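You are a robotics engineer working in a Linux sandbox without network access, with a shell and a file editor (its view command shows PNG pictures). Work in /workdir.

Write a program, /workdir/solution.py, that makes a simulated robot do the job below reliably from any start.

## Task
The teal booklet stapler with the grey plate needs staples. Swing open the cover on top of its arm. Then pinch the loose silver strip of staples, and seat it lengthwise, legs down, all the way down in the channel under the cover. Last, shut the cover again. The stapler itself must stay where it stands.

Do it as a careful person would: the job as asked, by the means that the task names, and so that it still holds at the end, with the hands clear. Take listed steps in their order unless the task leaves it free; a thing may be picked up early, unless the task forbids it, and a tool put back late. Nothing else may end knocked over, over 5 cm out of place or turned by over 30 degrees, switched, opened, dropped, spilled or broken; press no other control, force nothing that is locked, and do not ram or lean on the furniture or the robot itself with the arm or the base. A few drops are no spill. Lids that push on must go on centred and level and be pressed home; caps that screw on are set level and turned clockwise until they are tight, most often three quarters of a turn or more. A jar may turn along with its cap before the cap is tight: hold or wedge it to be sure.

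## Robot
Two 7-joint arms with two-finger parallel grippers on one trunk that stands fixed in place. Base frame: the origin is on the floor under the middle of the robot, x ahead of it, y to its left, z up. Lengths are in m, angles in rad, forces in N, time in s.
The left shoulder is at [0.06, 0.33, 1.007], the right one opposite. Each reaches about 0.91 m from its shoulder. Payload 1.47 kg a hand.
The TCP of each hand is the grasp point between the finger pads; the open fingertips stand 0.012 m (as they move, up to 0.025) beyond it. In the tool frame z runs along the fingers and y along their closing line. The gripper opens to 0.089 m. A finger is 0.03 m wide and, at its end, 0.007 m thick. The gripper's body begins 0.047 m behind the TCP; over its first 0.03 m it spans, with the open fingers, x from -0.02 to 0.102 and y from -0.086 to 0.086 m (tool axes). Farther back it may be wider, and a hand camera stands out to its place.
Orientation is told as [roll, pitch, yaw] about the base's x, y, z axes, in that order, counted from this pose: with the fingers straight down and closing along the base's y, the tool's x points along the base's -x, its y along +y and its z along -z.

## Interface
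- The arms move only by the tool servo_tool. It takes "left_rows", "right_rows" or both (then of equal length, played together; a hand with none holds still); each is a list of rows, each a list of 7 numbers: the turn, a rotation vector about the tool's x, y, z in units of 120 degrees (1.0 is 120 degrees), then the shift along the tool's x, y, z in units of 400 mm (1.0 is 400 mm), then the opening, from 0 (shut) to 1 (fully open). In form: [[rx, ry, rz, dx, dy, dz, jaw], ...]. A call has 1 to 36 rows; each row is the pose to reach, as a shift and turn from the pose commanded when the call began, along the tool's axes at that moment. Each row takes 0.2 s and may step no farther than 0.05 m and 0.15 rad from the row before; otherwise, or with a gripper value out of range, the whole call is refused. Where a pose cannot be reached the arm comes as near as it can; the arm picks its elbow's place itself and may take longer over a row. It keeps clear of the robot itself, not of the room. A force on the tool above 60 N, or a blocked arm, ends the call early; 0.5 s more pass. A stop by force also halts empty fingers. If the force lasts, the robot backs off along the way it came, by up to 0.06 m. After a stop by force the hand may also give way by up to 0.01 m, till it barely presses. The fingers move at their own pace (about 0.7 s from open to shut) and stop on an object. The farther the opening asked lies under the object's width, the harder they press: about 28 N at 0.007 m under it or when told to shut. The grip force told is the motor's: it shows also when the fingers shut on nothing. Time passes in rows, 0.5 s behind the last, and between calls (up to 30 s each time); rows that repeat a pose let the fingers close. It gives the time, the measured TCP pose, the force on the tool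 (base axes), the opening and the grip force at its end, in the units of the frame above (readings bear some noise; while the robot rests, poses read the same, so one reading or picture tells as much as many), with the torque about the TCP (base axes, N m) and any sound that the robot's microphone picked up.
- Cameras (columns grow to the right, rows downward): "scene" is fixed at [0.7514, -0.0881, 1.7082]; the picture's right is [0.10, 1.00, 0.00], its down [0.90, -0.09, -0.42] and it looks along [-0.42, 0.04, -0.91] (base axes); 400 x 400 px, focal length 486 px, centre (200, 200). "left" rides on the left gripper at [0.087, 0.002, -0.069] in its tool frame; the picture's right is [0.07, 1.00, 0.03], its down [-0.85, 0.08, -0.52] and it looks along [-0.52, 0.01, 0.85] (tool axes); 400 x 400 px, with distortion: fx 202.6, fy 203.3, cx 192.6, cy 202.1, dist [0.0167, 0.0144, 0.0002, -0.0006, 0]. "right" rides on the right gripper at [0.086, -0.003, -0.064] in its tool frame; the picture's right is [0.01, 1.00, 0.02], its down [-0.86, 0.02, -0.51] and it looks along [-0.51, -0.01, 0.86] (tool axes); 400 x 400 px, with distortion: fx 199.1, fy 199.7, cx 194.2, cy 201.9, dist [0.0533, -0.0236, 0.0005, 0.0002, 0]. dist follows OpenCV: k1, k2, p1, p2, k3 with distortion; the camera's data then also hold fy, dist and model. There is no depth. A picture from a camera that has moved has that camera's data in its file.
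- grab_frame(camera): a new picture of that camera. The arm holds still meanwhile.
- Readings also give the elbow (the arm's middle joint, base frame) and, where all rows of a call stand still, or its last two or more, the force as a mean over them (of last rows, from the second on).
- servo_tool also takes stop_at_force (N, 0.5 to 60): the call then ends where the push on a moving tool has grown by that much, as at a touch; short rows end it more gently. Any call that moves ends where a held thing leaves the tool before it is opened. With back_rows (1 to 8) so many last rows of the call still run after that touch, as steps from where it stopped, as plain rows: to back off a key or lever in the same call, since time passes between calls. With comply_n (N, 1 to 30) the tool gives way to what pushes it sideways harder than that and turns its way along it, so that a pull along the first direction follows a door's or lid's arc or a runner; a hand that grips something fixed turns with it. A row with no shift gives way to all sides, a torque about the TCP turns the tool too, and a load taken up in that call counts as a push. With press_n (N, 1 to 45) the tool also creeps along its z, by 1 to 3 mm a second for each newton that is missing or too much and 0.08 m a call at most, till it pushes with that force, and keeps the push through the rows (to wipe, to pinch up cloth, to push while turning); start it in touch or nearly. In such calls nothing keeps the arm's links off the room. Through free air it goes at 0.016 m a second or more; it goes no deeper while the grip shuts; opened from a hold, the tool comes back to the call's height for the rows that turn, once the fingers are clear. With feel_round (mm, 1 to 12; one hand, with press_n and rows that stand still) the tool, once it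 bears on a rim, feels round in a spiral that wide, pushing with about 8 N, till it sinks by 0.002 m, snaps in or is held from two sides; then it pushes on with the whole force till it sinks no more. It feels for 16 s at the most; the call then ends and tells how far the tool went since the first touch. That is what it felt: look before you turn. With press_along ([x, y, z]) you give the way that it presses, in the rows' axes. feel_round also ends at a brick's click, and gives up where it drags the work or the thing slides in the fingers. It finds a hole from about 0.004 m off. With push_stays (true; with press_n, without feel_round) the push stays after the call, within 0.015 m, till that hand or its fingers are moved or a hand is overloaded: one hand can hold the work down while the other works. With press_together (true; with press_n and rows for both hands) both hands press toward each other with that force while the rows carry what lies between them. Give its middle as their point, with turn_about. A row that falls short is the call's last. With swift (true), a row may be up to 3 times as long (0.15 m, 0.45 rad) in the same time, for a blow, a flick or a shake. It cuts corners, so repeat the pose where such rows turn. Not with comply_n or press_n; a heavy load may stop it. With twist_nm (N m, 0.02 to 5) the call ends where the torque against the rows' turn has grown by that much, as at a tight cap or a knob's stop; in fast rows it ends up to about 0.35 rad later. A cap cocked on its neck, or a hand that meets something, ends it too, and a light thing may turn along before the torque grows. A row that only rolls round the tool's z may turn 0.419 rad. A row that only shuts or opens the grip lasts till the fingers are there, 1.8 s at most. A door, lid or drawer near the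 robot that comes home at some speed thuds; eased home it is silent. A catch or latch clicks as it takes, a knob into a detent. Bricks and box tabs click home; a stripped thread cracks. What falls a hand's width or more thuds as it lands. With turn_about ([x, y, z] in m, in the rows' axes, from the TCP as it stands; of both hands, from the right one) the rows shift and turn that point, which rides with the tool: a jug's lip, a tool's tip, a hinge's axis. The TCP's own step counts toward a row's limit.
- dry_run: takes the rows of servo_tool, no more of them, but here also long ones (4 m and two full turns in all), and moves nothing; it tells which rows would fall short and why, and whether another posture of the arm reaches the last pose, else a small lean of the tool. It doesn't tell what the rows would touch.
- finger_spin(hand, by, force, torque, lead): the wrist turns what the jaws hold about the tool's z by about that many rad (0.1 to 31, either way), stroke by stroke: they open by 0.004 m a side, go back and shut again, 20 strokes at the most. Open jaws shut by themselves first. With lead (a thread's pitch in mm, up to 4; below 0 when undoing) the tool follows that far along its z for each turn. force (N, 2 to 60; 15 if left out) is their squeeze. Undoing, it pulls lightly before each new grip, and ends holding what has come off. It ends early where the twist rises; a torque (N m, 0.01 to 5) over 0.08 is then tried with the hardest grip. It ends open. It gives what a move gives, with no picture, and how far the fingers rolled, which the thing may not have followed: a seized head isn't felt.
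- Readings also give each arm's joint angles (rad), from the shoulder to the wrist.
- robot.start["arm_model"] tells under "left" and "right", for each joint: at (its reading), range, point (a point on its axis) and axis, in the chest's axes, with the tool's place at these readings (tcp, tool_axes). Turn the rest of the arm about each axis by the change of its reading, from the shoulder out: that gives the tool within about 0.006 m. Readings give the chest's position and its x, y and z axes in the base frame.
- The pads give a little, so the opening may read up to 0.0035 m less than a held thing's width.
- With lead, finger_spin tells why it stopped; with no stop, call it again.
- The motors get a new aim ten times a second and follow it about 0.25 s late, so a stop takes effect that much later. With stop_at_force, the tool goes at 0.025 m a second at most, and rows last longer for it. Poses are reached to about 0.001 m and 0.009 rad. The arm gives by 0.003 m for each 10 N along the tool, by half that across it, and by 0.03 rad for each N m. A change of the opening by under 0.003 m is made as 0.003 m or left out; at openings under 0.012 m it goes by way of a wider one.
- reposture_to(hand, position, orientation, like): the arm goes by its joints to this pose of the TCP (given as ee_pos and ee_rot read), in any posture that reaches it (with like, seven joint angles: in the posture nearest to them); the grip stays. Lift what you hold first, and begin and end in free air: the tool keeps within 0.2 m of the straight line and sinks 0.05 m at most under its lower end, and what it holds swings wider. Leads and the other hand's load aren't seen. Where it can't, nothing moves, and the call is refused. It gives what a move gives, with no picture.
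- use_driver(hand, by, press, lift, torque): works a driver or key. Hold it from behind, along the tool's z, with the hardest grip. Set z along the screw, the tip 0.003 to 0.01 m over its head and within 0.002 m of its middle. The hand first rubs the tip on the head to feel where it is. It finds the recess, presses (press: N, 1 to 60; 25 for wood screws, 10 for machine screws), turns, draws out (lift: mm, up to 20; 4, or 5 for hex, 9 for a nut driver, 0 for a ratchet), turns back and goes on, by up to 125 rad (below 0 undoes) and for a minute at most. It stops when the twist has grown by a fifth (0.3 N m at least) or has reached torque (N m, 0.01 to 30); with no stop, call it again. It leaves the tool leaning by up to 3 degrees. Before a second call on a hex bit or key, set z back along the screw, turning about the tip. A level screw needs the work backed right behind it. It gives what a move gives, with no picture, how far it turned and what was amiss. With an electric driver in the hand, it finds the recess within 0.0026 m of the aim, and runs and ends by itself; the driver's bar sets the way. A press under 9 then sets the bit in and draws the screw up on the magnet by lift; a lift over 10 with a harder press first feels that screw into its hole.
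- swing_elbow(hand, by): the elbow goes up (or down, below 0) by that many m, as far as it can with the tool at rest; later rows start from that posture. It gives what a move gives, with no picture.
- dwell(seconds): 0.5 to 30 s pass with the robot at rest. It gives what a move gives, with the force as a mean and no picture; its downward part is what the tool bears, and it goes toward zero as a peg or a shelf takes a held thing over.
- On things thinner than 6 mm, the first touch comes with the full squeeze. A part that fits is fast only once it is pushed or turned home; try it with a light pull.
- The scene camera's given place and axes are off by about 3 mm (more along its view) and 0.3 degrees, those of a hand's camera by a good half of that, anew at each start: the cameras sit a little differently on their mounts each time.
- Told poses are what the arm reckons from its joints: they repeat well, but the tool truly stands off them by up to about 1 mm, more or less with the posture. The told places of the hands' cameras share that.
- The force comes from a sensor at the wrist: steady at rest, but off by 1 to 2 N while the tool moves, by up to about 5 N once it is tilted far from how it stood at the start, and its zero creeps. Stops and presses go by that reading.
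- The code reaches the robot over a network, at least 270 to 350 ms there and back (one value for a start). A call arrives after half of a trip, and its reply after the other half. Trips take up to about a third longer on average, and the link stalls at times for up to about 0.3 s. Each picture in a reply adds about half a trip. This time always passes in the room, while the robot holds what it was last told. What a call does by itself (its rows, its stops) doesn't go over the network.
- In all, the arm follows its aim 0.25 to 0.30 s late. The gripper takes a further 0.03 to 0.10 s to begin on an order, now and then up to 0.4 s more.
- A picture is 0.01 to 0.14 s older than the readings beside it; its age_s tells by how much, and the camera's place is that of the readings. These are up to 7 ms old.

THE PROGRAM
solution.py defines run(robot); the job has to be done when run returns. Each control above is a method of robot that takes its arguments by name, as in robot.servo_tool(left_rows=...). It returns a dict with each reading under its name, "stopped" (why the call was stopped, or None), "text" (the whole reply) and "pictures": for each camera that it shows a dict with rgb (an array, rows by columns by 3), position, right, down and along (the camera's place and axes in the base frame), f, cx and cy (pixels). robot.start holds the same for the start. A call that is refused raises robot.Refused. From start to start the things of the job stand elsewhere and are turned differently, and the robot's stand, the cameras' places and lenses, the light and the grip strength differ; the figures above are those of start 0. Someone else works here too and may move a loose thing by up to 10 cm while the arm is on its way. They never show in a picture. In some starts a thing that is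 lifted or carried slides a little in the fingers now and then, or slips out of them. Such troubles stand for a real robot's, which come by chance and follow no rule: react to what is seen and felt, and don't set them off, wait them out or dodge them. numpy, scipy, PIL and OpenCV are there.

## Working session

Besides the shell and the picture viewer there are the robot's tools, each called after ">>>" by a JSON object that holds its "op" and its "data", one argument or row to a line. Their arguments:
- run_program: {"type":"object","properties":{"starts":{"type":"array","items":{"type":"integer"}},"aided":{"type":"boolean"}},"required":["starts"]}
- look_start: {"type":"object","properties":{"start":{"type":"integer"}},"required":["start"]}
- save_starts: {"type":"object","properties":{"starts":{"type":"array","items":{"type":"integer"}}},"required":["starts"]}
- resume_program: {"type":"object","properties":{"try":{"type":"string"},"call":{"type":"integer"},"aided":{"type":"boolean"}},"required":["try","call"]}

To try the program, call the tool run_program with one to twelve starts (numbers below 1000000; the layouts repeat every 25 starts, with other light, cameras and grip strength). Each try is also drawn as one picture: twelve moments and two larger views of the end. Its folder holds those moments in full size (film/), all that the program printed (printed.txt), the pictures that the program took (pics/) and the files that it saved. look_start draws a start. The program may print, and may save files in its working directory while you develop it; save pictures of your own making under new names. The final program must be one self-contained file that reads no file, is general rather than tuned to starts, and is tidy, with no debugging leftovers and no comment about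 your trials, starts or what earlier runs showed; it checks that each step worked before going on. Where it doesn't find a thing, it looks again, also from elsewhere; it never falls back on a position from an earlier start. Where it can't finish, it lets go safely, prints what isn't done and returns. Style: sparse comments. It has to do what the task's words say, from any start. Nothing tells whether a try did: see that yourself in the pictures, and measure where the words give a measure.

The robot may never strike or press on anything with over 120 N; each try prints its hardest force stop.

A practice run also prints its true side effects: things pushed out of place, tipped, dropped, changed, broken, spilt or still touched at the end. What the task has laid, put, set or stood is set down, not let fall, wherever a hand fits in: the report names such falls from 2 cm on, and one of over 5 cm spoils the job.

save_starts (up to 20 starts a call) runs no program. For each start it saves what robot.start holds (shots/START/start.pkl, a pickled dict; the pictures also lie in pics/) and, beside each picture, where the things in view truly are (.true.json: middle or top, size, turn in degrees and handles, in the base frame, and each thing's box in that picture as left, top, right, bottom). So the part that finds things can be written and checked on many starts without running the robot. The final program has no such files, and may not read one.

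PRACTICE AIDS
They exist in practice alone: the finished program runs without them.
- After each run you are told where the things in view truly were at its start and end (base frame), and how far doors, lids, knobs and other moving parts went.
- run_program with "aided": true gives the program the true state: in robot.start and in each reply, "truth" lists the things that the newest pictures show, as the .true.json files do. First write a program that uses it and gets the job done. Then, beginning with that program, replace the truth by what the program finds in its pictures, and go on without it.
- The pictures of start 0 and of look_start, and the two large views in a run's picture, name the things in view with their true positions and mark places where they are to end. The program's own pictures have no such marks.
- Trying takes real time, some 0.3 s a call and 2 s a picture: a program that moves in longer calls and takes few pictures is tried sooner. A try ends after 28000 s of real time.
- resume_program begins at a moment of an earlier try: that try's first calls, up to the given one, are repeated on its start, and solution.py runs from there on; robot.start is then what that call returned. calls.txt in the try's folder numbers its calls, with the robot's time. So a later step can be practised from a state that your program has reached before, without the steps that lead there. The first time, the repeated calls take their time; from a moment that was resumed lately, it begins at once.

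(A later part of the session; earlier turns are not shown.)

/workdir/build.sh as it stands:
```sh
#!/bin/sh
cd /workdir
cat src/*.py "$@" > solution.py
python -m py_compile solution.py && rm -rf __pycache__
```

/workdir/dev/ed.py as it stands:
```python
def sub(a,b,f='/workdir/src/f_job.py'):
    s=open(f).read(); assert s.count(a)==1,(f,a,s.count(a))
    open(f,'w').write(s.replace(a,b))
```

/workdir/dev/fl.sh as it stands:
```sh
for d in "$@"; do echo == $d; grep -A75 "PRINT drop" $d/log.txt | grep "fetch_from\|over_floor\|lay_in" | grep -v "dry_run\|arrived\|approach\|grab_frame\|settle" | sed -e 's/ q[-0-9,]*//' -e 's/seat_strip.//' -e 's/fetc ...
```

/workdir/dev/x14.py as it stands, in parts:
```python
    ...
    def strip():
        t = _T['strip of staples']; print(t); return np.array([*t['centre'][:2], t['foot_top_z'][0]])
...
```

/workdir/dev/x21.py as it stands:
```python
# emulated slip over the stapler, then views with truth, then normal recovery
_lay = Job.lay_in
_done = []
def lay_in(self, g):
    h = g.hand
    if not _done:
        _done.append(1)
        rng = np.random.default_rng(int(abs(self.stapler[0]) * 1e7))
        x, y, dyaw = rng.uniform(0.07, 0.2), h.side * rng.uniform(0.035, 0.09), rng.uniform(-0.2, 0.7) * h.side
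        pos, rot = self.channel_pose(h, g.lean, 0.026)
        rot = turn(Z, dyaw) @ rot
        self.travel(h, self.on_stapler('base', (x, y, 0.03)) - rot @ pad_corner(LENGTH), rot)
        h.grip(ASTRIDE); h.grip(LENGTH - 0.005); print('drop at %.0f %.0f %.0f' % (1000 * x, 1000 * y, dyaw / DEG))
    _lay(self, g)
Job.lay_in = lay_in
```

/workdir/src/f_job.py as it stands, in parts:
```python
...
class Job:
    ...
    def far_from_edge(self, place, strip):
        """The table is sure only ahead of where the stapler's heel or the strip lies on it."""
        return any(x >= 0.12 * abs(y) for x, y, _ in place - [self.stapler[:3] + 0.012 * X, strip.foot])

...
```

>>> {"op": "resume_program", "data": {
  "try": "128_start604",
  "call": 238
}}

```text
start 604: the program ran to its end; ended at 1123 s after 369 calls; force stops 1, the hardest at 60 N; side effects: none; picture: runs/135_start604/film.png
truly, at the start (base frame, m): stapler cover middle [0.579, -0.121, 0.873], turned to -0.0 degrees (shut 0.0, open 100.0); strip of staples middle [0.656, 0.19, 0.812], turned -148.0 degrees; stapler magazine top [0.588, -0.121, 0.857], turned 88.0 degrees; stapler arm middle [0.588, -0.121, 0.856], turned to -0.0 degrees (shut 0.0, open 11.0)
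truly, at the end (base frame, m): stapler cover middle [0.583, -0.122, 0.873], turned to -0.0 degrees (shut 0.0, open 100.0); stapler magazine top [0.593, -0.122, 0.857], turned 88.0 degrees; book middle [0.631, 0.397, 0.92], turned 124.0 degrees
truly, parts that move: stapler cover turns from 0 (shut) to 100 (open) degrees: -0 at the start, -0 to 95.8 on the way, -0 at the end; stapler arm turns from 0 (shut) to 11 (open) degrees: -0 at the start, -0 to 11 on the way, -0 at the end; embosser lever turns from 0 (shut) to 20 (open) degrees: -0 at the start, -0 to -0 on the way, -0 at the end; postal scale tare button slides from 0 (shut) to 2 (open) mm: -0 at the start, -0 to -0 on the way, -0 at the end; tag punch lever turns from 0 (shut) to 22 (open) degrees: -0 at the start, -0 to -0 on the way, -0 at the end
The strip slipped from the fingers.
Could not shut the cover: stopped in row 3 (right hand): the force on the tool passed its limit at 60 N (the readings are from after the stop); the commanded pose is now the measured one.
The stapler is loaded and shut.
```

```bash
cd /workdir; grep -n "" runs/135_start604/log.txt | sed -n '62,520p' | grep -v "dry_run\|travel\|survey\|arrived" | cut -c1-170 | sed 's/seat_strip\///; s/reach_strip\///; s/ q[-0-9,]*//'
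```

```text
62:53 t536.1 sight_strip/look_for_strip grab_frame
63:   near r0.13 0.32 [562.5 -91.9 810.6] 176 legs down
67:56 t552.9 sight_strip/look_for_strip grab_frame
68:   near r0.03 0.80 [561.8 -92.8 810.6] 176 legs down
90:76 t586.3 slide_out/touch l31 p[579.6 -79.7 840.7] f[-0.3  0.1  0.9] op0.0000 ## stopped in row 24 (left hand): the forc
91:77 t587.3 slide_out l1 p[580.3 -80.5 840.2] f[-1.3  1.   5.5] op0.0000
92:78 t588.5 slide_out/grip l1 p[580.3 -80.5 840.2] f[-1.1  0.8  5.6] op0.0000
93:79 t591.2 slide_out l9 p[581.5 -36.2 840.4] f[-0.2 -1.1  5.4] op0.0000
94:80 t592.9 slide_out/touch l23 p[581.2 -34.7 840.5] f[-0.6 -0.3  0.9] op0.0000 ## stopped in row 4 (left hand): the force
95:81 t594.0 slide_out/grip l1 p[580.5 -34.1 840.6] f[-0.8  0.1  0.9] op0.0000
96:82 t595.5 slide_out l3 p[580.8 -34.3 865.3] f[-0.3  0.4 -0.2] op0.0000
100:85 t597.6 sight_strip/look_for_strip grab_frame
101:   near r0.03 0.86 [563.1 -48.7 810.6] 177 legs down
116:98 t626.8 slide_out/touch r31 p[556.4 -47.9 838.7] f[-0.2 -0.1  0.3] op0.0250 ## stopped in row 28 (right hand): the force
117:99 t627.9 slide_out r1 p[556.4 -47.9 839.9] f[-0.1  0.   0.1] op0.0250
118:100 t629.5 slide_out/grip r1 p[556.4 -47.9 839.9] f[-0.1  0.   0. ] op0.0128
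119:101 t631.7 slide_out r6 p[544.2 -25.3 839.8] f[ 0.   0.2 -0.6] op0.0128
120:102 t633.2 slide_out/touch r23 p[544.6 -25.6 839.8] f[-0.2  0.   0. ] op0.0128 ## stopped in row 4 (right hand): the force
121:103 t634.6 slide_out/grip r1 p[544.6 -25.6 839.8] f[-0.2  0.1 -0.2] op0.0250
122:104 t636.0 slide_out r3 p[544.  -25.2 865.1] f[0.1 0.1 0.1] op0.0250
123:105 t637.6 sight_strip/look_for_strip/hover/approach r3 p[543.8 -25.3 904.9] f[0.1 0.  0. ] op0.0250
127:108 t641.4 sight_strip/look_for_strip grab_frame
128:   near r0.03 0.84 [551.  -26.4 810.6] 177 legs down
136:115 t660.2 slide_out/touch r31 p[563.2 -21.8 835.4] f[ 0.1  0.1 -0.3] op0.0000 ## stopped in row 29 (right hand): the for
137:116 t661.3 slide_out r1 p[562.9 -21.7 836.5] f[-0.2 -0.2 -0.2] op0.0000
138:117 t662.4 slide_out/grip r1 p[562.9 -21.7 836.5] f[-0.4 -0.2 -0.2] op0.0000
139:118 t668.3 slide_out r25 p[669.1  34.5 837.9] f[-0.5 -0.2  2.4] op0.0000
140:119 t670.0 slide_out/touch r23 p[669.3  34.8 837.9] f[ 0.  -0.1  1.2] op0.0000 ## stopped in row 4 (right hand): the forc
141:120 t671.1 slide_out/grip r1 p[669.3  34.8 838. ] f[-0.1  0.   0.7] op0.0000
142:121 t672.6 slide_out r3 p[669.1  34.9 862.9] f[-0.1  0.1 -0.3] op0.0000
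157:134 t692.2 sight_strip/look_for_strip grab_frame
158:   near r0.03 0.82 [673.4  55.9 810.6] -2 legs down
175:149 t717.3 reach_strip grab_frame
176:   near r0.02 0.76 [672.3  55.8 810.6] -1 legs down
177:   groove 0.001 (1, 0)
178:   groove 0.000 (-1, 0)
179:   grasp right merit 2.98 heading 88 lean 55 chan 1.01
180:150 t720.4 carry/lift_strip/lift_strip/settle r1 p[671.2  50.6 845.4] f[-0.3 -0.3  0.2] op0.0640
181:151 t721.7 carry/lift_strip/lift_strip/settle r1 p[672.9  50.8 844.8] f[ 0.  -0.4  0. ] op0.0640
182:152 t722.8 carry/lift_strip/lift_strip/settle r1 p[672.1  49.9 844.2] f[-0.4  0.  -0.1] op0.0640
183:153 t726.2 carry/lift_strip/lift_strip/touch r19 p[671.9  50.6 834.3] f[-0.4  0.   0. ] op0.0640 ## stopped in row 12 (right hand): 
184:154 t728.0 carry/lift_strip/lift_strip r1 p[672.5  51.3 837.5] f[-0.2 -0.3  0.1] op0.0640
185:155 t729.9 carry/lift_strip/lift_strip/grip r1 p[672.5  51.2 837.5] f[-0.2 -0.1  0.1] op0.0518
186:156 t731.4 carry/lift_strip/lift_strip r3 p[671.9  51.2 856.5] f[-0.2 -0.2 -0.3] op0.0518
189:   PRINT The strip slipped from the fingers.
205:172 t754.8 sight_strip/look_for_strip grab_frame
206:   near r0.13 0.67 [666.9  18.9 810.6] 11 legs down
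222:186 t792.9 reach_strip grab_frame
223:   near r0.02 0.71 [665.3  19.1 810.6] 11 legs down
224:   groove 0.053 (1, 0)
225:   groove 0.878 (-1, 0)
240:199 t824.0 slide_out/touch l31 p[688.   24.  837.7] f[-0.2  0.4  0.5] op0.0250 ## stopped in row 30 (left hand): the forc
241:200 t825.1 slide_out l1 p[688.   24.  838.9] f[0.1 0.3 0. ] op0.0250
242:201 t826.7 slide_out/grip l1 p[688.   24.  838.8] f[ 0.   0.2 -0.2] op0.0128
243:202 t828.8 slide_out l6 p[710.   35.3 838.6] f[ 0.3  0.3 -0.1] op0.0128
244:203 t830.5 slide_out/touch l23 p[709.9  35.  838.6] f[0.3 0.  0.3] op0.0128 ## stopped in row 4 (left hand): the force on
245:204 t831.8 slide_out/grip l1 p[709.8  35.  838.5] f[0.3 0.2 0.1] op0.0250
246:205 t833.2 slide_out l3 p[709.9  35.5 863.2] f[0.2 0.3 0.1] op0.0250
261:218 t853.4 sight_strip/look_for_strip grab_frame
262:   near r0.03 0.70 [687.1  29.7 810.6] 10 legs down
266:221 t858.2 reach_strip grab_frame
267:   near r0.02 0.68 [687.   29.5 810.6] 11 legs down
268:   groove 0.301 (1, 0)
269:   groove 0.713 (-1, 0)
273:224 t862.4 reach_strip grab_frame
274:   near r0.02 0.68 [687.3  29.7 810.6] 11 legs down
275:   groove 0.186 (1, 0)
276:   groove 0.519 (-1, 0)
277:   grasp right merit 0.71 heading 101 lean 55 chan 0.51
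278:225 t866.1 carry/lift_strip/lift_strip/settle r1 p[689.   18.7 844.6] f[-0.1  0.2  0.4] op0.0640
279:226 t869.6 carry/lift_strip/lift_strip/touch r19 p[689.5  18.7 834.4] f[-0.4  0.2  0.7] op0.0640 ## stopped in row 13 (right hand): 
280:227 t870.7 carry/lift_strip/lift_strip r1 p[689.4  18.4 837.2] f[-0.2  0.1  0.3] op0.0640
281:228 t872.5 carry/lift_strip/lift_strip/grip r1 p[689.4  18.5 837.2] f[0.  0.1 0.3] op0.0518
282:229 t874.0 carry/lift_strip/lift_strip r3 p[688.9  18.9 857.9] f[ 0.1 -0.1  0. ] op0.0518
292:238 t890.5 carry/set_down/touch r33 p[ 653.9 -284.5  837.2] f[-0.1  0.4  1.1] op0.0518 ## stopped in row 16 (right hand): the force 
293:239 t891.8 carry/set_down/grip r1 p[ 653.  -284.   837.3] f[0.4 0.4 0.4] op0.0723
294:240 t892.9 carry/set_down r1 p[ 652.5 -284.   865.9] f[0.  0.6 0.2] op0.0720
302:247 t903.5 sight_strip/look_for_strip grab_frame
303:   near r0.03 0.67 [ 649.9 -264.8  810.6] 11 on its side
312:255 t917.9 reach_strip grab_frame
313:   near r0.02 0.69 [ 649.8 -264.9  810.6] 11 on its side
314:   grasp right merit 2.60 heading -79 lean 35 chan 1.01
315:256 t921.7 carry/lift_strip/lift_strip/settle r1 p[ 649.1 -261.8  845.7] f[-0.1  0.4  0.6] op0.0640
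316:257 t922.7 carry/lift_strip/lift_strip/settle r1 p[ 649.9 -262.5  845.7] f[-0.3  0.5  0.8] op0.0640
317:258 t923.8 carry/lift_strip/lift_strip/settle r1 p[ 649.9 -262.4  845.7] f[-0.3  0.5  0.6] op0.0640
318:259 t927.4 carry/lift_strip/lift_strip/touch r19 p[ 649.4 -262.3  835.7] f[-0.1  0.5  1. ] op0.0640 ## stopped in row 14 (right hand
319:260 t928.4 carry/lift_strip/lift_strip r1 p[ 649.4 -262.   839.7] f[-0.3  0.6  0.6] op0.0640
320:261 t930.2 carry/lift_strip/lift_strip/grip r1 p[ 649.4 -262.1  839.7] f[-0.3  0.6  0.5] op0.0518
321:262 t932.3 carry/lift_strip/lift_strip r3 p[ 649.1 -262.6  859.6] f[-0.2  0.7  0.4] op0.0518
326:266 t941.3 carry/set_down/touch r33 p[ 653.1 -283.3  836.9] f[0.4 0.5 1. ] op0.0518 ## stopped in row 17 (right hand): the force on th
327:267 t942.6 carry/set_down/grip r1 p[ 653.1 -283.3  836.9] f[0.2 0.3 0.5] op0.0720
328:268 t943.9 carry/set_down r1 p[ 653.1 -283.3  867.1] f[0.1 0.7 0.4] op0.0723
336:275 t953.7 sight_strip/look_for_strip grab_frame
337:   near r0.03 0.75 [ 650.  -268.   810.6] 11 legs down
341:278 t958.2 reach_strip grab_frame
342:   near r0.02 0.63 [ 650.1 -268.   810.6] 10 legs down
343:   groove 0.001 (1, 0)
344:   groove 0.005 (-1, 0)
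345:   grasp right merit 3.49 heading 101 lean 45 chan 1.01
346:279 t961.8 carry/lift_strip/lift_strip/settle r1 p[ 650.8 -271.3  844.9] f[-0.1  0.3  0.1] op0.0640
347:280 t962.8 carry/lift_strip/lift_strip/settle r1 p[ 650.9 -271.3  845. ] f[-0.3  0.4  0.3] op0.0640
348:281 t963.9 carry/lift_strip/lift_strip/settle r1 p[ 651.  -272.7  845.1] f[-0.2  0.4  0.4] op0.0640
349:282 t967.5 carry/lift_strip/lift_strip/touch r19 p[ 651.1 -272.5  834.9] f[0.  0.4 0.7] op0.0640 ## stopped in row 13 (right hand)
350:283 t968.6 carry/lift_strip/lift_strip r1 p[ 651.1 -272.6  838.2] f[-0.1  0.2  0.2] op0.0640
351:284 t970.4 carry/lift_strip/lift_strip/grip r1 p[ 651.  -272.6  838. ] f[0.1 0.3 0.2] op0.0518
352:285 t971.9 carry/lift_strip/lift_strip r3 p[ 650.8 -272.4  858.7] f[-0.1  0.6  0.3] op0.0518
356:288 t975.0 carry/lay_in grab_frame
357:   fit [ 503.  -120.9  858.3   -2.1   96.3] d [-0.8 -1.8 -0.3 -0.3  0. ] ag 0.81 
358:289 t976.8 carry/lay_in/settle r1 p[ 593.9 -129.6  904.7] f[-0.3  0.7  0.7] op0.0518
359:290 t982.0 carry/lay_in/touch r23 p[ 597.2 -129.4  886.7] f[-0.4  0.2  0.9] op0.0518 ## stopped in row 21 (right hand): the force
360:   over_floor -0.0
361:291 t983.2 carry/lay_in/grip r1 p[ 597.2 -129.4  886.7] f[-0.2  0.4  0.6] op0.0640
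362:292 t984.3 carry/lay_in r1 p[ 597.3 -129.4  887.7] f[-0.2  0.3  0.6] op0.0640
363:293 t985.8 carry/lay_in r3 p[ 594.2 -129.1  887.7] f[-0.1  0.4  0.4] op0.0640
364:294 t988.1 carry/lay_in r7 p[ 588.7 -128.8  916.4] f[-0.1  0.4  0.5] op0.0640
373:302 t1001.8 shut_cover/stroke_down r5 p[ 414.9 -116.1  994.6] f[-0.4  0.5  0.6] op0.0000
374:303 t1009.5 shut_cover/stroke_down r33 p[ 616.  -123.4  924.5] f[-0.3  0.6  0.7] op0.0000
375:304 t1011.0 shut_cover/stroke_down r3 p[ 615.6 -123.3  954.1] f[-0.3  0.8  0.9] op0.0000
379:307 t1015.2 shut_cover/feel_cover/feel_cover/touch r18 p[ 636.8 -124.2  926.9] f[-0.9  0.6  1.5] op0.0000 ## stopped in row 7 (right hand): t
380:   proud 5.2
381:308 t1017.3 shut_cover/push r6 p[ 635.5 -124.3  925.3] f[0.7 0.9 7.6] op0.0000
382:309 t1019.2 shut_cover/push r5 p[ 634.8 -124.4  922.7] f[1.1 1.  8.7] op0.0000
383:310 t1021.2 shut_cover/push r6 p[ 633.5 -124.6  918.1] f[ 2.1  0.9 11.3] op0.0000
384:311 t1023.4 shut_cover/push r6 p[ 633.1 -124.9  913.1] f[ 3.2  1.4 13.9] op0.0000
385:312 t1025.5 shut_cover/push r6 p[ 632.9 -125.2  908.1] f[ 4.8  1.9 16.7] op0.0000
386:313 t1027.6 shut_cover/push r6 p[ 633.4 -125.3  902.5] f[ 6.8  1.  19.3] op0.0000
387:314 t1031.0 shut_cover/push r12 p[ 633.6 -125.4  899.7] f[ 3.4  0.2 28.6] op0.0000 ## heard: thud
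388:315 t1034.0 shut_cover/push r11 p[ 633.4 -125.5  899.3] f[-0.1 -1.  36.9] op0.0000
389:316 t1035.5 shut_cover/push r11 p[ 635.  -124.   903.5] f[-2.  -0.1 13.9] op0.0000 ## heard: click ## stops so far: 1, the hardest at 60 N ##
390:   PRINT Could not shut the cover: stopped in row 3 (right hand): the force on the tool passed its limit at 60 N (the readings are from after the stop); the commanded
391:317 t1037.0 withdraw r3 p[ 616.  -125.4  918.7] f[-0.4  0.5  0.5] op0.0000 ## stops so far: 1, the hardest at 60 N
427:   fit [ 507.5 -117.2  857.8   -1.9   -1.6] d [ 2.5  2.8 -4.2 -1.9 -1.6] ag 0.78 
428:   afar [('0.54', [640.0, 598.0, 810.0], 16), ('0.52', [878.0, 248.0, 810.0], 0), ('0.46', [796.0, -26.0, 810.0], 8), ('0.40', [816.0, 594.0, 810.0], 36)]
439:360 t1106.7 shut_cover/feel_cover/feel_cover/touch r18 p[ 640.2 -124.2  920.5] f[-0.8  0.5  1. ] op0.0000 ## stops so far: 1, the hardest at 
440:   proud -0.7
441:361 t1109.2 shut_cover r8 p[ 639.8 -124.4  936. ] f[-0.3  0.2  0.8] op0.0000 ## stops so far: 1, the hardest at 60 N
442:362 t1112.1 shut_cover/feel_cover/feel_cover/touch r18 p[ 639.5 -124.   920.5] f[-0.4  0.3  1.2] op0.0000 ## stops so far: 1, the hardest at 
443:   proud -0.7
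444:363 t1114.2 shut_cover r6 p[ 640.5 -124.1  976. ] f[-0.3  0.3  0.2] op0.0000 ## stops so far: 1, the hardest at 60 N
452:   PRINT The stapler is loaded and shut.
```

View /workdir/runs/135_start604/film.png

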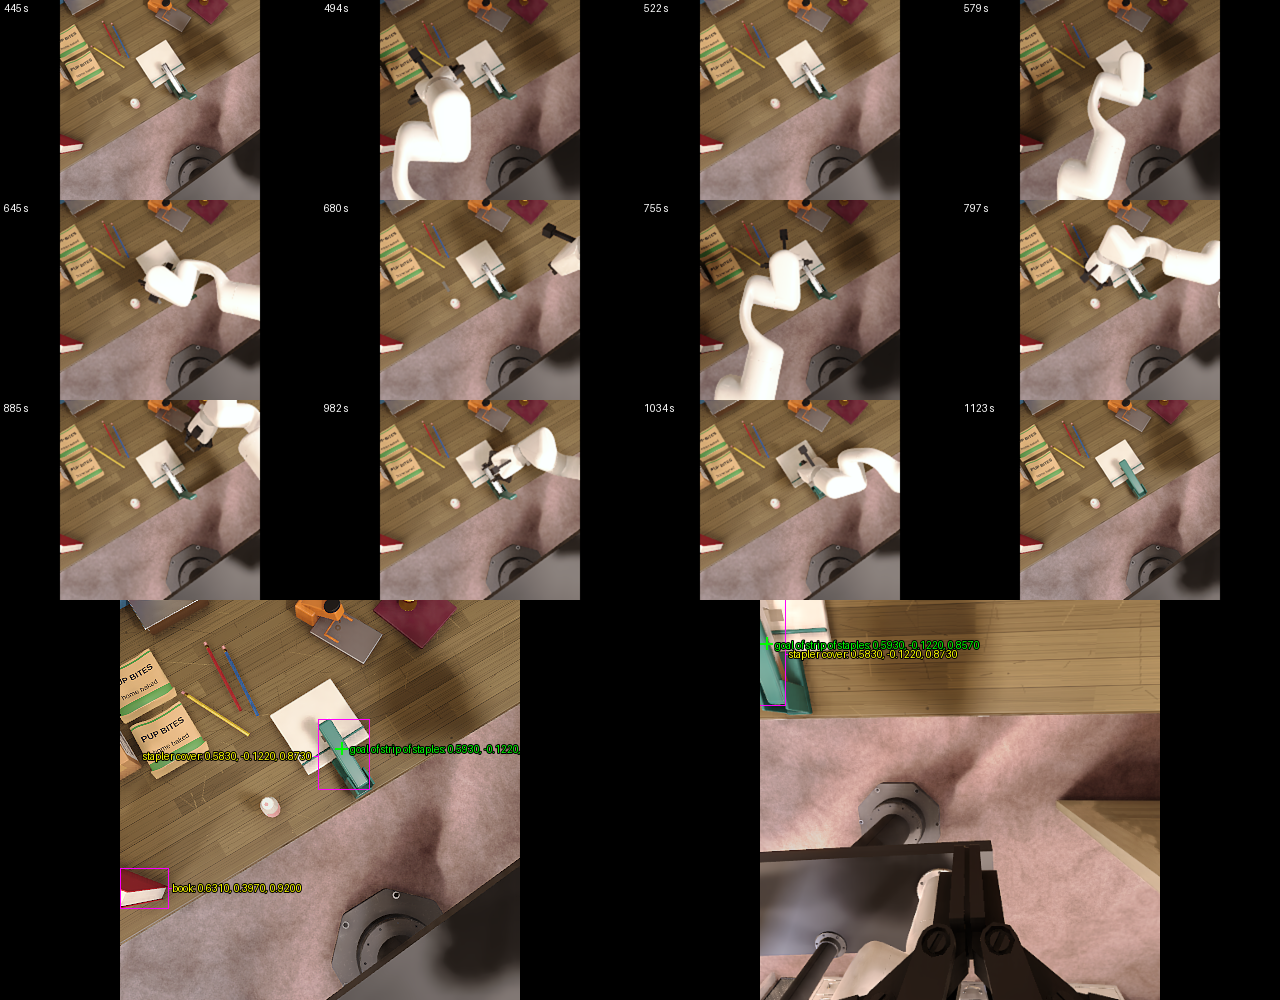

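```bash
cd /workdir/dev && python - <<'E'
from ed import sub
sub("def far_from_edge(self, place, strip):","def far_from_edge(self, place, strip, margin):")
sub("self.stapler[:3] + 0.012 * X, strip.foot","self.stapler[:3] + margin * X, strip.foot")
sub("self.far_from_edge(strip.foot + shift, strip)","self.far_from_edge(strip.foot + shift, strip, 0.015)")
sub("self.far_from_edge(foot, strip)","self.far_from_edge(foot, strip, 0.04)")
E
cd ..; ./build.sh dev/rec.py dev/x21.py
```

```text
(no output)
```

>>> {"op": "run_program", "data": {
  "starts": [704,709,702,707,711,712,718,721],
  "aided": true
}}

```text
start 704: the program ran to its end; ended at 691 s after 373 calls; force stops 0; side effects: none; picture: runs/136_start704/film.png
truly, at the start (base frame, m): stapler cover middle [0.579, -0.121, 0.873], turned to -0.0 degrees (shut 0.0, open 100.0); strip of staples middle [0.656, 0.19, 0.812], turned -148.0 degrees; stapler magazine top [0.588, -0.121, 0.857], turned 88.0 degrees; bottle of craft paint middle [0.582, 0.064, 0.86], turned 105.0 degrees; stapler arm middle [0.588, -0.121, 0.856], turned to -0.0 degrees (shut 0.0, open 11.0)
truly, at the end (base frame, m): stapler cover middle [0.576, -0.121, 0.873], turned to -0.0 degrees (shut 0.0, open 100.0); strip of staples middle [0.53, -0.117, 0.849], turned 0.0 degrees; stapler magazine top [0.586, -0.121, 0.857], turned 89.0 degrees
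truly, parts that move: stapler cover turns from 0 (shut) to 100 (open) degrees: -0 at the start, -0 to 97.1 on the way, -0 at the end; stapler arm turns from 0 (shut) to 11 (open) degrees: -0 at the start, -0 to 6.4 on the way, -0 at the end; embosser lever turns from 0 (shut) to 20 (open) degrees: -0 at the start, -0 to -0 on the way, -0 at the end; postal scale tare button slides from 0 (shut) to 2 (open) mm: -0 at the start, -0 to -0 on the way, -0 at the end; tag punch lever turns from 0 (shut) to 22 (open) degrees: -0 at the start, -0 to -0 on the way, -0 at the end
drop at 181 87 27
The strip slipped from the fingers.
Could not seat the strip: the strip was not found.
The stapler is loaded and shut.

start 709: the program ran to its end; ended at 583 s after 316 calls; force stops 0; side effects: none; picture: runs/136_start709/film.png
truly, at the start (base frame, m): stapler cover middle [0.575, 0.037, 0.868], turned to -0.0 degrees (shut 0.0, open 100.0); strip of staples middle [0.664, 0.309, 0.807], turned -22.0 degrees; stapler magazine top [0.585, 0.035, 0.851], turned 83.0 degrees; bottle of hardener middle [0.525, 0.199, 0.883], turned -50.0 degrees
truly, at the end (base frame, m): stapler cover middle [0.576, 0.035, 0.868], turned to -0.0 degrees (shut 0.0, open 100.0); strip of staples middle [78.423, 25.262, -99.993], turned -6.0 degrees; stapler magazine top [0.585, 0.034, 0.851], turned 84.0 degrees; bottle of hardener middle [0.525, 0.199, 0.883], turned -50.0 degrees
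truly, parts that move: stapler cover turns from 0 (shut) to 100 (open) degrees: -0 at the start, -0 to 96.4 on the way, -0 at the end; stapler arm turns from 0 (shut) to 11 (open) degrees: -0 at the start, -0 to -0 on the way, -0 at the end; embosser lever turns from 0 (shut) to 20 (open) degrees: -0 at the start, -0 to -0 on the way, -0 at the end; postal scale tare button slides from 0 (shut) to 2 (open) mm: -0 at the start, -0 to -0 on the way, -0 at the end; tag punch lever turns from 0 (shut) to 22 (open) degrees: -0 at the start, -0 to -0 on the way, -0 at the end
drop at 189 52 18
The strip slipped from the fingers.
The stapler is loaded and shut.

start 702: the program ran to its end; ended at 1330 s after 624 calls; force stops 0; side effects: none; picture: runs/136_start702/film.png
truly, at the start (base frame, m): stapler cover middle [0.574, -0.035, 0.883], turned to 17.4 degrees (shut 0.0, open 100.0); strip of staples middle [0.562, 0.23, 0.8], turned -40.0 degrees; stapler magazine top [0.592, -0.032, 0.844], turned 98.0 degrees; stapler arm middle [0.592, -0.032, 0.843], turned to -0.0 degrees (shut 0.0, open 11.0)
truly, at the end (base frame, m): stapler cover middle [0.48, -0.051, 0.918], turned to 98.6 degrees (shut 0.0, open 100.0); strip of staples middle [0.674, 0.057, 0.815], turned -86.0 degrees; stapler magazine top [0.593, -0.034, 0.844], turned 98.0 degrees; blank mug middle [0.63, 0.416, 0.844], turned 1.0 degrees
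truly, parts that move: stapler cover turns from 0 (shut) to 100 (open) degrees: 17.4 at the start, 17 to 98.6 on the way, 98.6 at the end; stapler arm turns from 0 (shut) to 11 (open) degrees: -0 at the start, -0 to -0 on the way, -0 at the end; postal scale tare button slides from 0 (shut) to 2 (open) mm: -0 at the start, -0 to -0 on the way, -0 at the end; tag punch lever turns from 0 (shut) to 22 (open) degrees: -0 at the start, -0 to -0 on the way, -0 at the end; embosser lever turns from 0 (shut) to 20 (open) degrees: -0 at the start, -0 to -0 on the way, -0 at the end; bag sealer time dial turns from -90 (shut) to 90 (open) degrees: -90 at the start, -90 to -90 on the way, -90 at the end
drop at 181 68 29
The strip slipped from the fingers.
Could not seat the strip: the strip was not found.
Could not seat the strip: the strip was not found.
Could not seat the strip: the strip was not found.
Could not seat the strip: the strip was not found.
Could not seat the strip: the strip was not found.
Could not seat the strip: the strip was not found.
Not done: seat the strip, shut the cover.

start 707: the program ran to its end; ended at 513 s after 277 calls; force stops 0; side effects: none; picture: runs/136_start707/film.png
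truly, at the start (base frame, m): stapler cover middle [0.58, -0.116, 0.854], turned to -0.0 degrees (shut 0.0, open 100.0); strip of staples middle [0.805, -0.081, 0.793], turned 126.0 degrees; stapler magazine top [0.589, -0.115, 0.838], turned 93.0 degrees; stapler arm middle [0.589, -0.115, 0.837], turned to -0.0 degrees (shut 0.0, open 11.0); can of dog food middle [0.627, 0.166, 0.844], turned -99.0 degrees
truly, at the end (base frame, m): stapler cover middle [0.58, -0.115, 0.854], turned to -0.0 degrees (shut 0.0, open 100.0); strip of staples middle [79.468, 21.705, -100.007], turned -177.0 degrees; stapler magazine top [0.59, -0.114, 0.838], turned 93.0 degrees
truly, parts that move: stapler cover turns from 0 (shut) to 100 (open) degrees: -0 at the start, -0 to 97.6 on the way, -0 at the end; stapler arm turns from 0 (shut) to 11 (open) degrees: -0 at the start, -0 to -0 on the way, -0 at the end; postal scale tare button slides from 0 (shut) to 2 (open) mm: -0 at the start, -0 to -0 on the way, -0 at the end; embosser lever turns from 0 (shut) to 20 (open) degrees: -0 at the start, -0 to -0 on the way, -0 at the end; tag punch lever turns from 0 (shut) to 22 (open) degrees: -0 at the start, -0 to -0 on the way, -0 at the end; bag sealer time dial turns from -90 (shut) to 90 (open) degrees: -90 at the start, -90 to -90 on the way, -90 at the end
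Could not seat the strip: the strip was not found.
drop at 178 -70 -13
The strip slipped from the fingers.
The stapler is loaded and shut.

start 711: the program ran to its end; ended at 1024 s after 588 calls; force stops 0; side effects: none; picture: runs/136_start711/film.png
truly, at the start (base frame, m): stapler cover middle [0.58, -0.014, 0.864], turned to -0.0 degrees (shut 0.0, open 100.0); strip of staples middle [0.526, 0.299, 0.803], turned -11.0 degrees; stapler magazine top [0.589, -0.011, 0.848], turned 110.0 degrees; stapler arm middle [0.589, -0.011, 0.847], turned to -0.0 degrees (shut 0.0, open 11.0); booklet stapler middle [0.618, 0.0, 0.831], turned 110.0 degrees
truly, at the end (base frame, m): stapler cover middle [0.487, -0.045, 0.922], turned to 96.7 degrees (shut 0.0, open 100.0); strip of staples middle [0.693, -0.105, 0.803], turned -177.0 degrees; stapler magazine top [0.592, -0.007, 0.848], turned 110.0 degrees
truly, parts that move: stapler cover turns from 0 (shut) to 100 (open) degrees: -0 at the start, -0 to 96.7 on the way, 96.7 at the end; stapler arm turns from 0 (shut) to 11 (open) degrees: -0 at the start, -0 to 3.3 on the way, -0 at the end; postal scale tare button slides from 0 (shut) to 2 (open) mm: -0 at the start, -0 to -0 on the way, -0 at the end; tag punch lever turns from 0 (shut) to 22 (open) degrees: -0 at the start, -0 to -0 on the way, -0 at the end; embosser lever turns from 0 (shut) to 20 (open) degrees: -0 at the start, -0 to -0 on the way, -0 at the end
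drop at 136 54 -8
The strip slipped from the fingers.
The strip slipped from the fingers.
Could not seat the strip: the arm has no room.
Could not seat the strip: the hand met something.
Could not seat the strip: the arm has no room.
Could not seat the strip: the hand met something.
Could not seat the strip: the arm has no room.
Could not seat the strip: the fingers did not come down beside the strip.
Not done: seat the strip, shut the cover.

start 712: the program ran to its end; ended at 911 s after 460 calls; force stops 0; side effects: none; picture: runs/136_start712/film.png
truly, at the start (base frame, m): stapler cover middle [0.519, -0.014, 0.88], turned to 11.3 degrees (shut 0.0, open 100.0); strip of staples middle [0.728, -0.127, 0.804], turned -99.0 degrees; stapler magazine top [0.533, -0.019, 0.848], turned 69.0 degrees; stapler arm middle [0.533, -0.019, 0.848], turned to -0.0 degrees (shut 0.0, open 11.0)
truly, at the end (base frame, m): stapler cover middle [0.524, -0.015, 0.865], turned to -0.0 degrees (shut 0.0, open 100.0); strip of staples middle [81.322, 13.264, -99.996], turned -21.0 degrees; stapler magazine top [0.533, -0.019, 0.848], turned 69.0 degrees
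truly, parts that move: stapler cover turns from 0 (shut) to 100 (open) degrees: 11.3 at the start, 0 to 99.1 on the way, -0 at the end; stapler arm turns from 0 (shut) to 11 (open) degrees: -0 at the start, -0 to -0 on the way, -0 at the end; embosser lever turns from 0 (shut) to 20 (open) degrees: -0 at the start, -0 to -0 on the way, -0 at the end; tag punch lever turns from 0 (shut) to 22 (open) degrees: -0 at the start, -0 to -0 on the way, -0 at the end; postal scale tare button slides from 0 (shut) to 2 (open) mm: -0 at the start, -0 to -0 on the way, -0 at the end; badge press die slides from 0 (shut) to 90 (open) mm: 0 at the start, 0 to 0 on the way, 0 at the end
Could not seat the strip: the strip was not found.
drop at 72 -57 -9
The strip slipped from the fingers.
The stapler is loaded and shut.

start 718: the program ran to its end; ended at 713 s after 384 calls; force stops 0; side effects: none; picture: runs/136_start718/film.png
truly, at the start (base frame, m): stapler cover middle [0.573, -0.08, 0.887], turned to 12.2 degrees (shut 0.0, open 100.0); strip of staples middle [0.704, 0.177, 0.81], turned 16.0 degrees; stapler magazine top [0.588, -0.082, 0.854], turned 82.0 degrees; bottle of leather dye middle [0.587, 0.108, 0.886], turned 78.0 degrees; stapler arm middle [0.588, -0.082, 0.854], turned to -0.0 degrees (shut 0.0, open 11.0)
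truly, at the end (base frame, m): stapler cover middle [0.578, -0.081, 0.871], turned to -0.0 degrees (shut 0.0, open 100.0); strip of staples middle [80.974, 15.266, -99.99], turned -8.0 degrees; stapler magazine top [0.587, -0.083, 0.854], turned 82.0 degrees
truly, parts that move: stapler cover turns from 0 (shut) to 100 (open) degrees: 12.2 at the start, -0 to 97.5 on the way, -0 at the end; stapler arm turns from 0 (shut) to 11 (open) degrees: -0 at the start, -0 to 7.9 on the way, -0 at the end; embosser lever turns from 0 (shut) to 20 (open) degrees: -0 at the start, -0 to -0 on the way, -0 at the end; postal scale tare button slides from 0 (shut) to 2 (open) mm: -0 at the start, -0 to -0 on the way, -0 at the end; tag punch lever turns from 0 (shut) to 22 (open) degrees: -0 at the start, -0 to -0 on the way, -0 at the end
Could not seat the strip: the arm has no room.
The strip slipped from the fingers.
The strip slipped from the fingers.
The strip slipped from the fingers.
The strip slipped from the fingers.
The stapler is loaded and shut.

start 721: the program ran to its end; ended at 432 s after 226 calls; force stops 0; side effects: none; picture: runs/136_start721/film.png
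truly, at the start (base frame, m): stapler cover middle [0.537, -0.201, 0.876], turned to 8.4 degrees (shut 0.0, open 100.0); strip of staples middle [0.706, 0.11, 0.804], turned 176.0 degrees; stapler magazine top [0.55, -0.2, 0.849], turned 97.0 degrees; stapler arm middle [0.55, -0.2, 0.848], turned to -0.0 degrees (shut 0.0, open 11.0)
truly, at the end (base frame, m): stapler cover middle [0.541, -0.201, 0.865], turned to -0.0 degrees (shut 0.0, open 100.0); strip of staples middle [81.64, 10.901, -99.996], turned 7.0 degrees; stapler magazine top [0.55, -0.2, 0.849], turned 96.0 degrees; bottle of craft paint middle [0.481, -0.416, 0.85], turned -106.0 degrees; mug middle [0.59, 0.302, 0.849], turned 0.0 degrees; stapler arm middle [0.55, -0.2, 0.848], turned to -0.0 degrees (shut 0.0, open 11.0)
truly, parts that move: stapler cover turns from 0 (shut) to 100 (open) degrees: 8.4 at the start, -0 to 98.2 on the way, -0 at the end; stapler arm turns from 0 (shut) to 11 (open) degrees: -0 at the start, -0 to -0 on the way, -0 at the end; embosser lever turns from 0 (shut) to 20 (open) degrees: -0 at the start, -0 to -0 on the way, -0 at the end; postal scale tare button slides from 0 (shut) to 2 (open) mm: -0 at the start, -0 to -0 on the way, -0 at the end; tag punch lever turns from 0 (shut) to 22 (open) degrees: -0 at the start, -0 to -0 on the way, -0 at the end; sharpener shavings drawer slides from 0 (shut) to 70 (open) mm: 0 at the start, 0 to 0 on the way, 0 at the end
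drop at 136 -57 3
The strip slipped from the fingers.
The stapler is loaded and shut.
```

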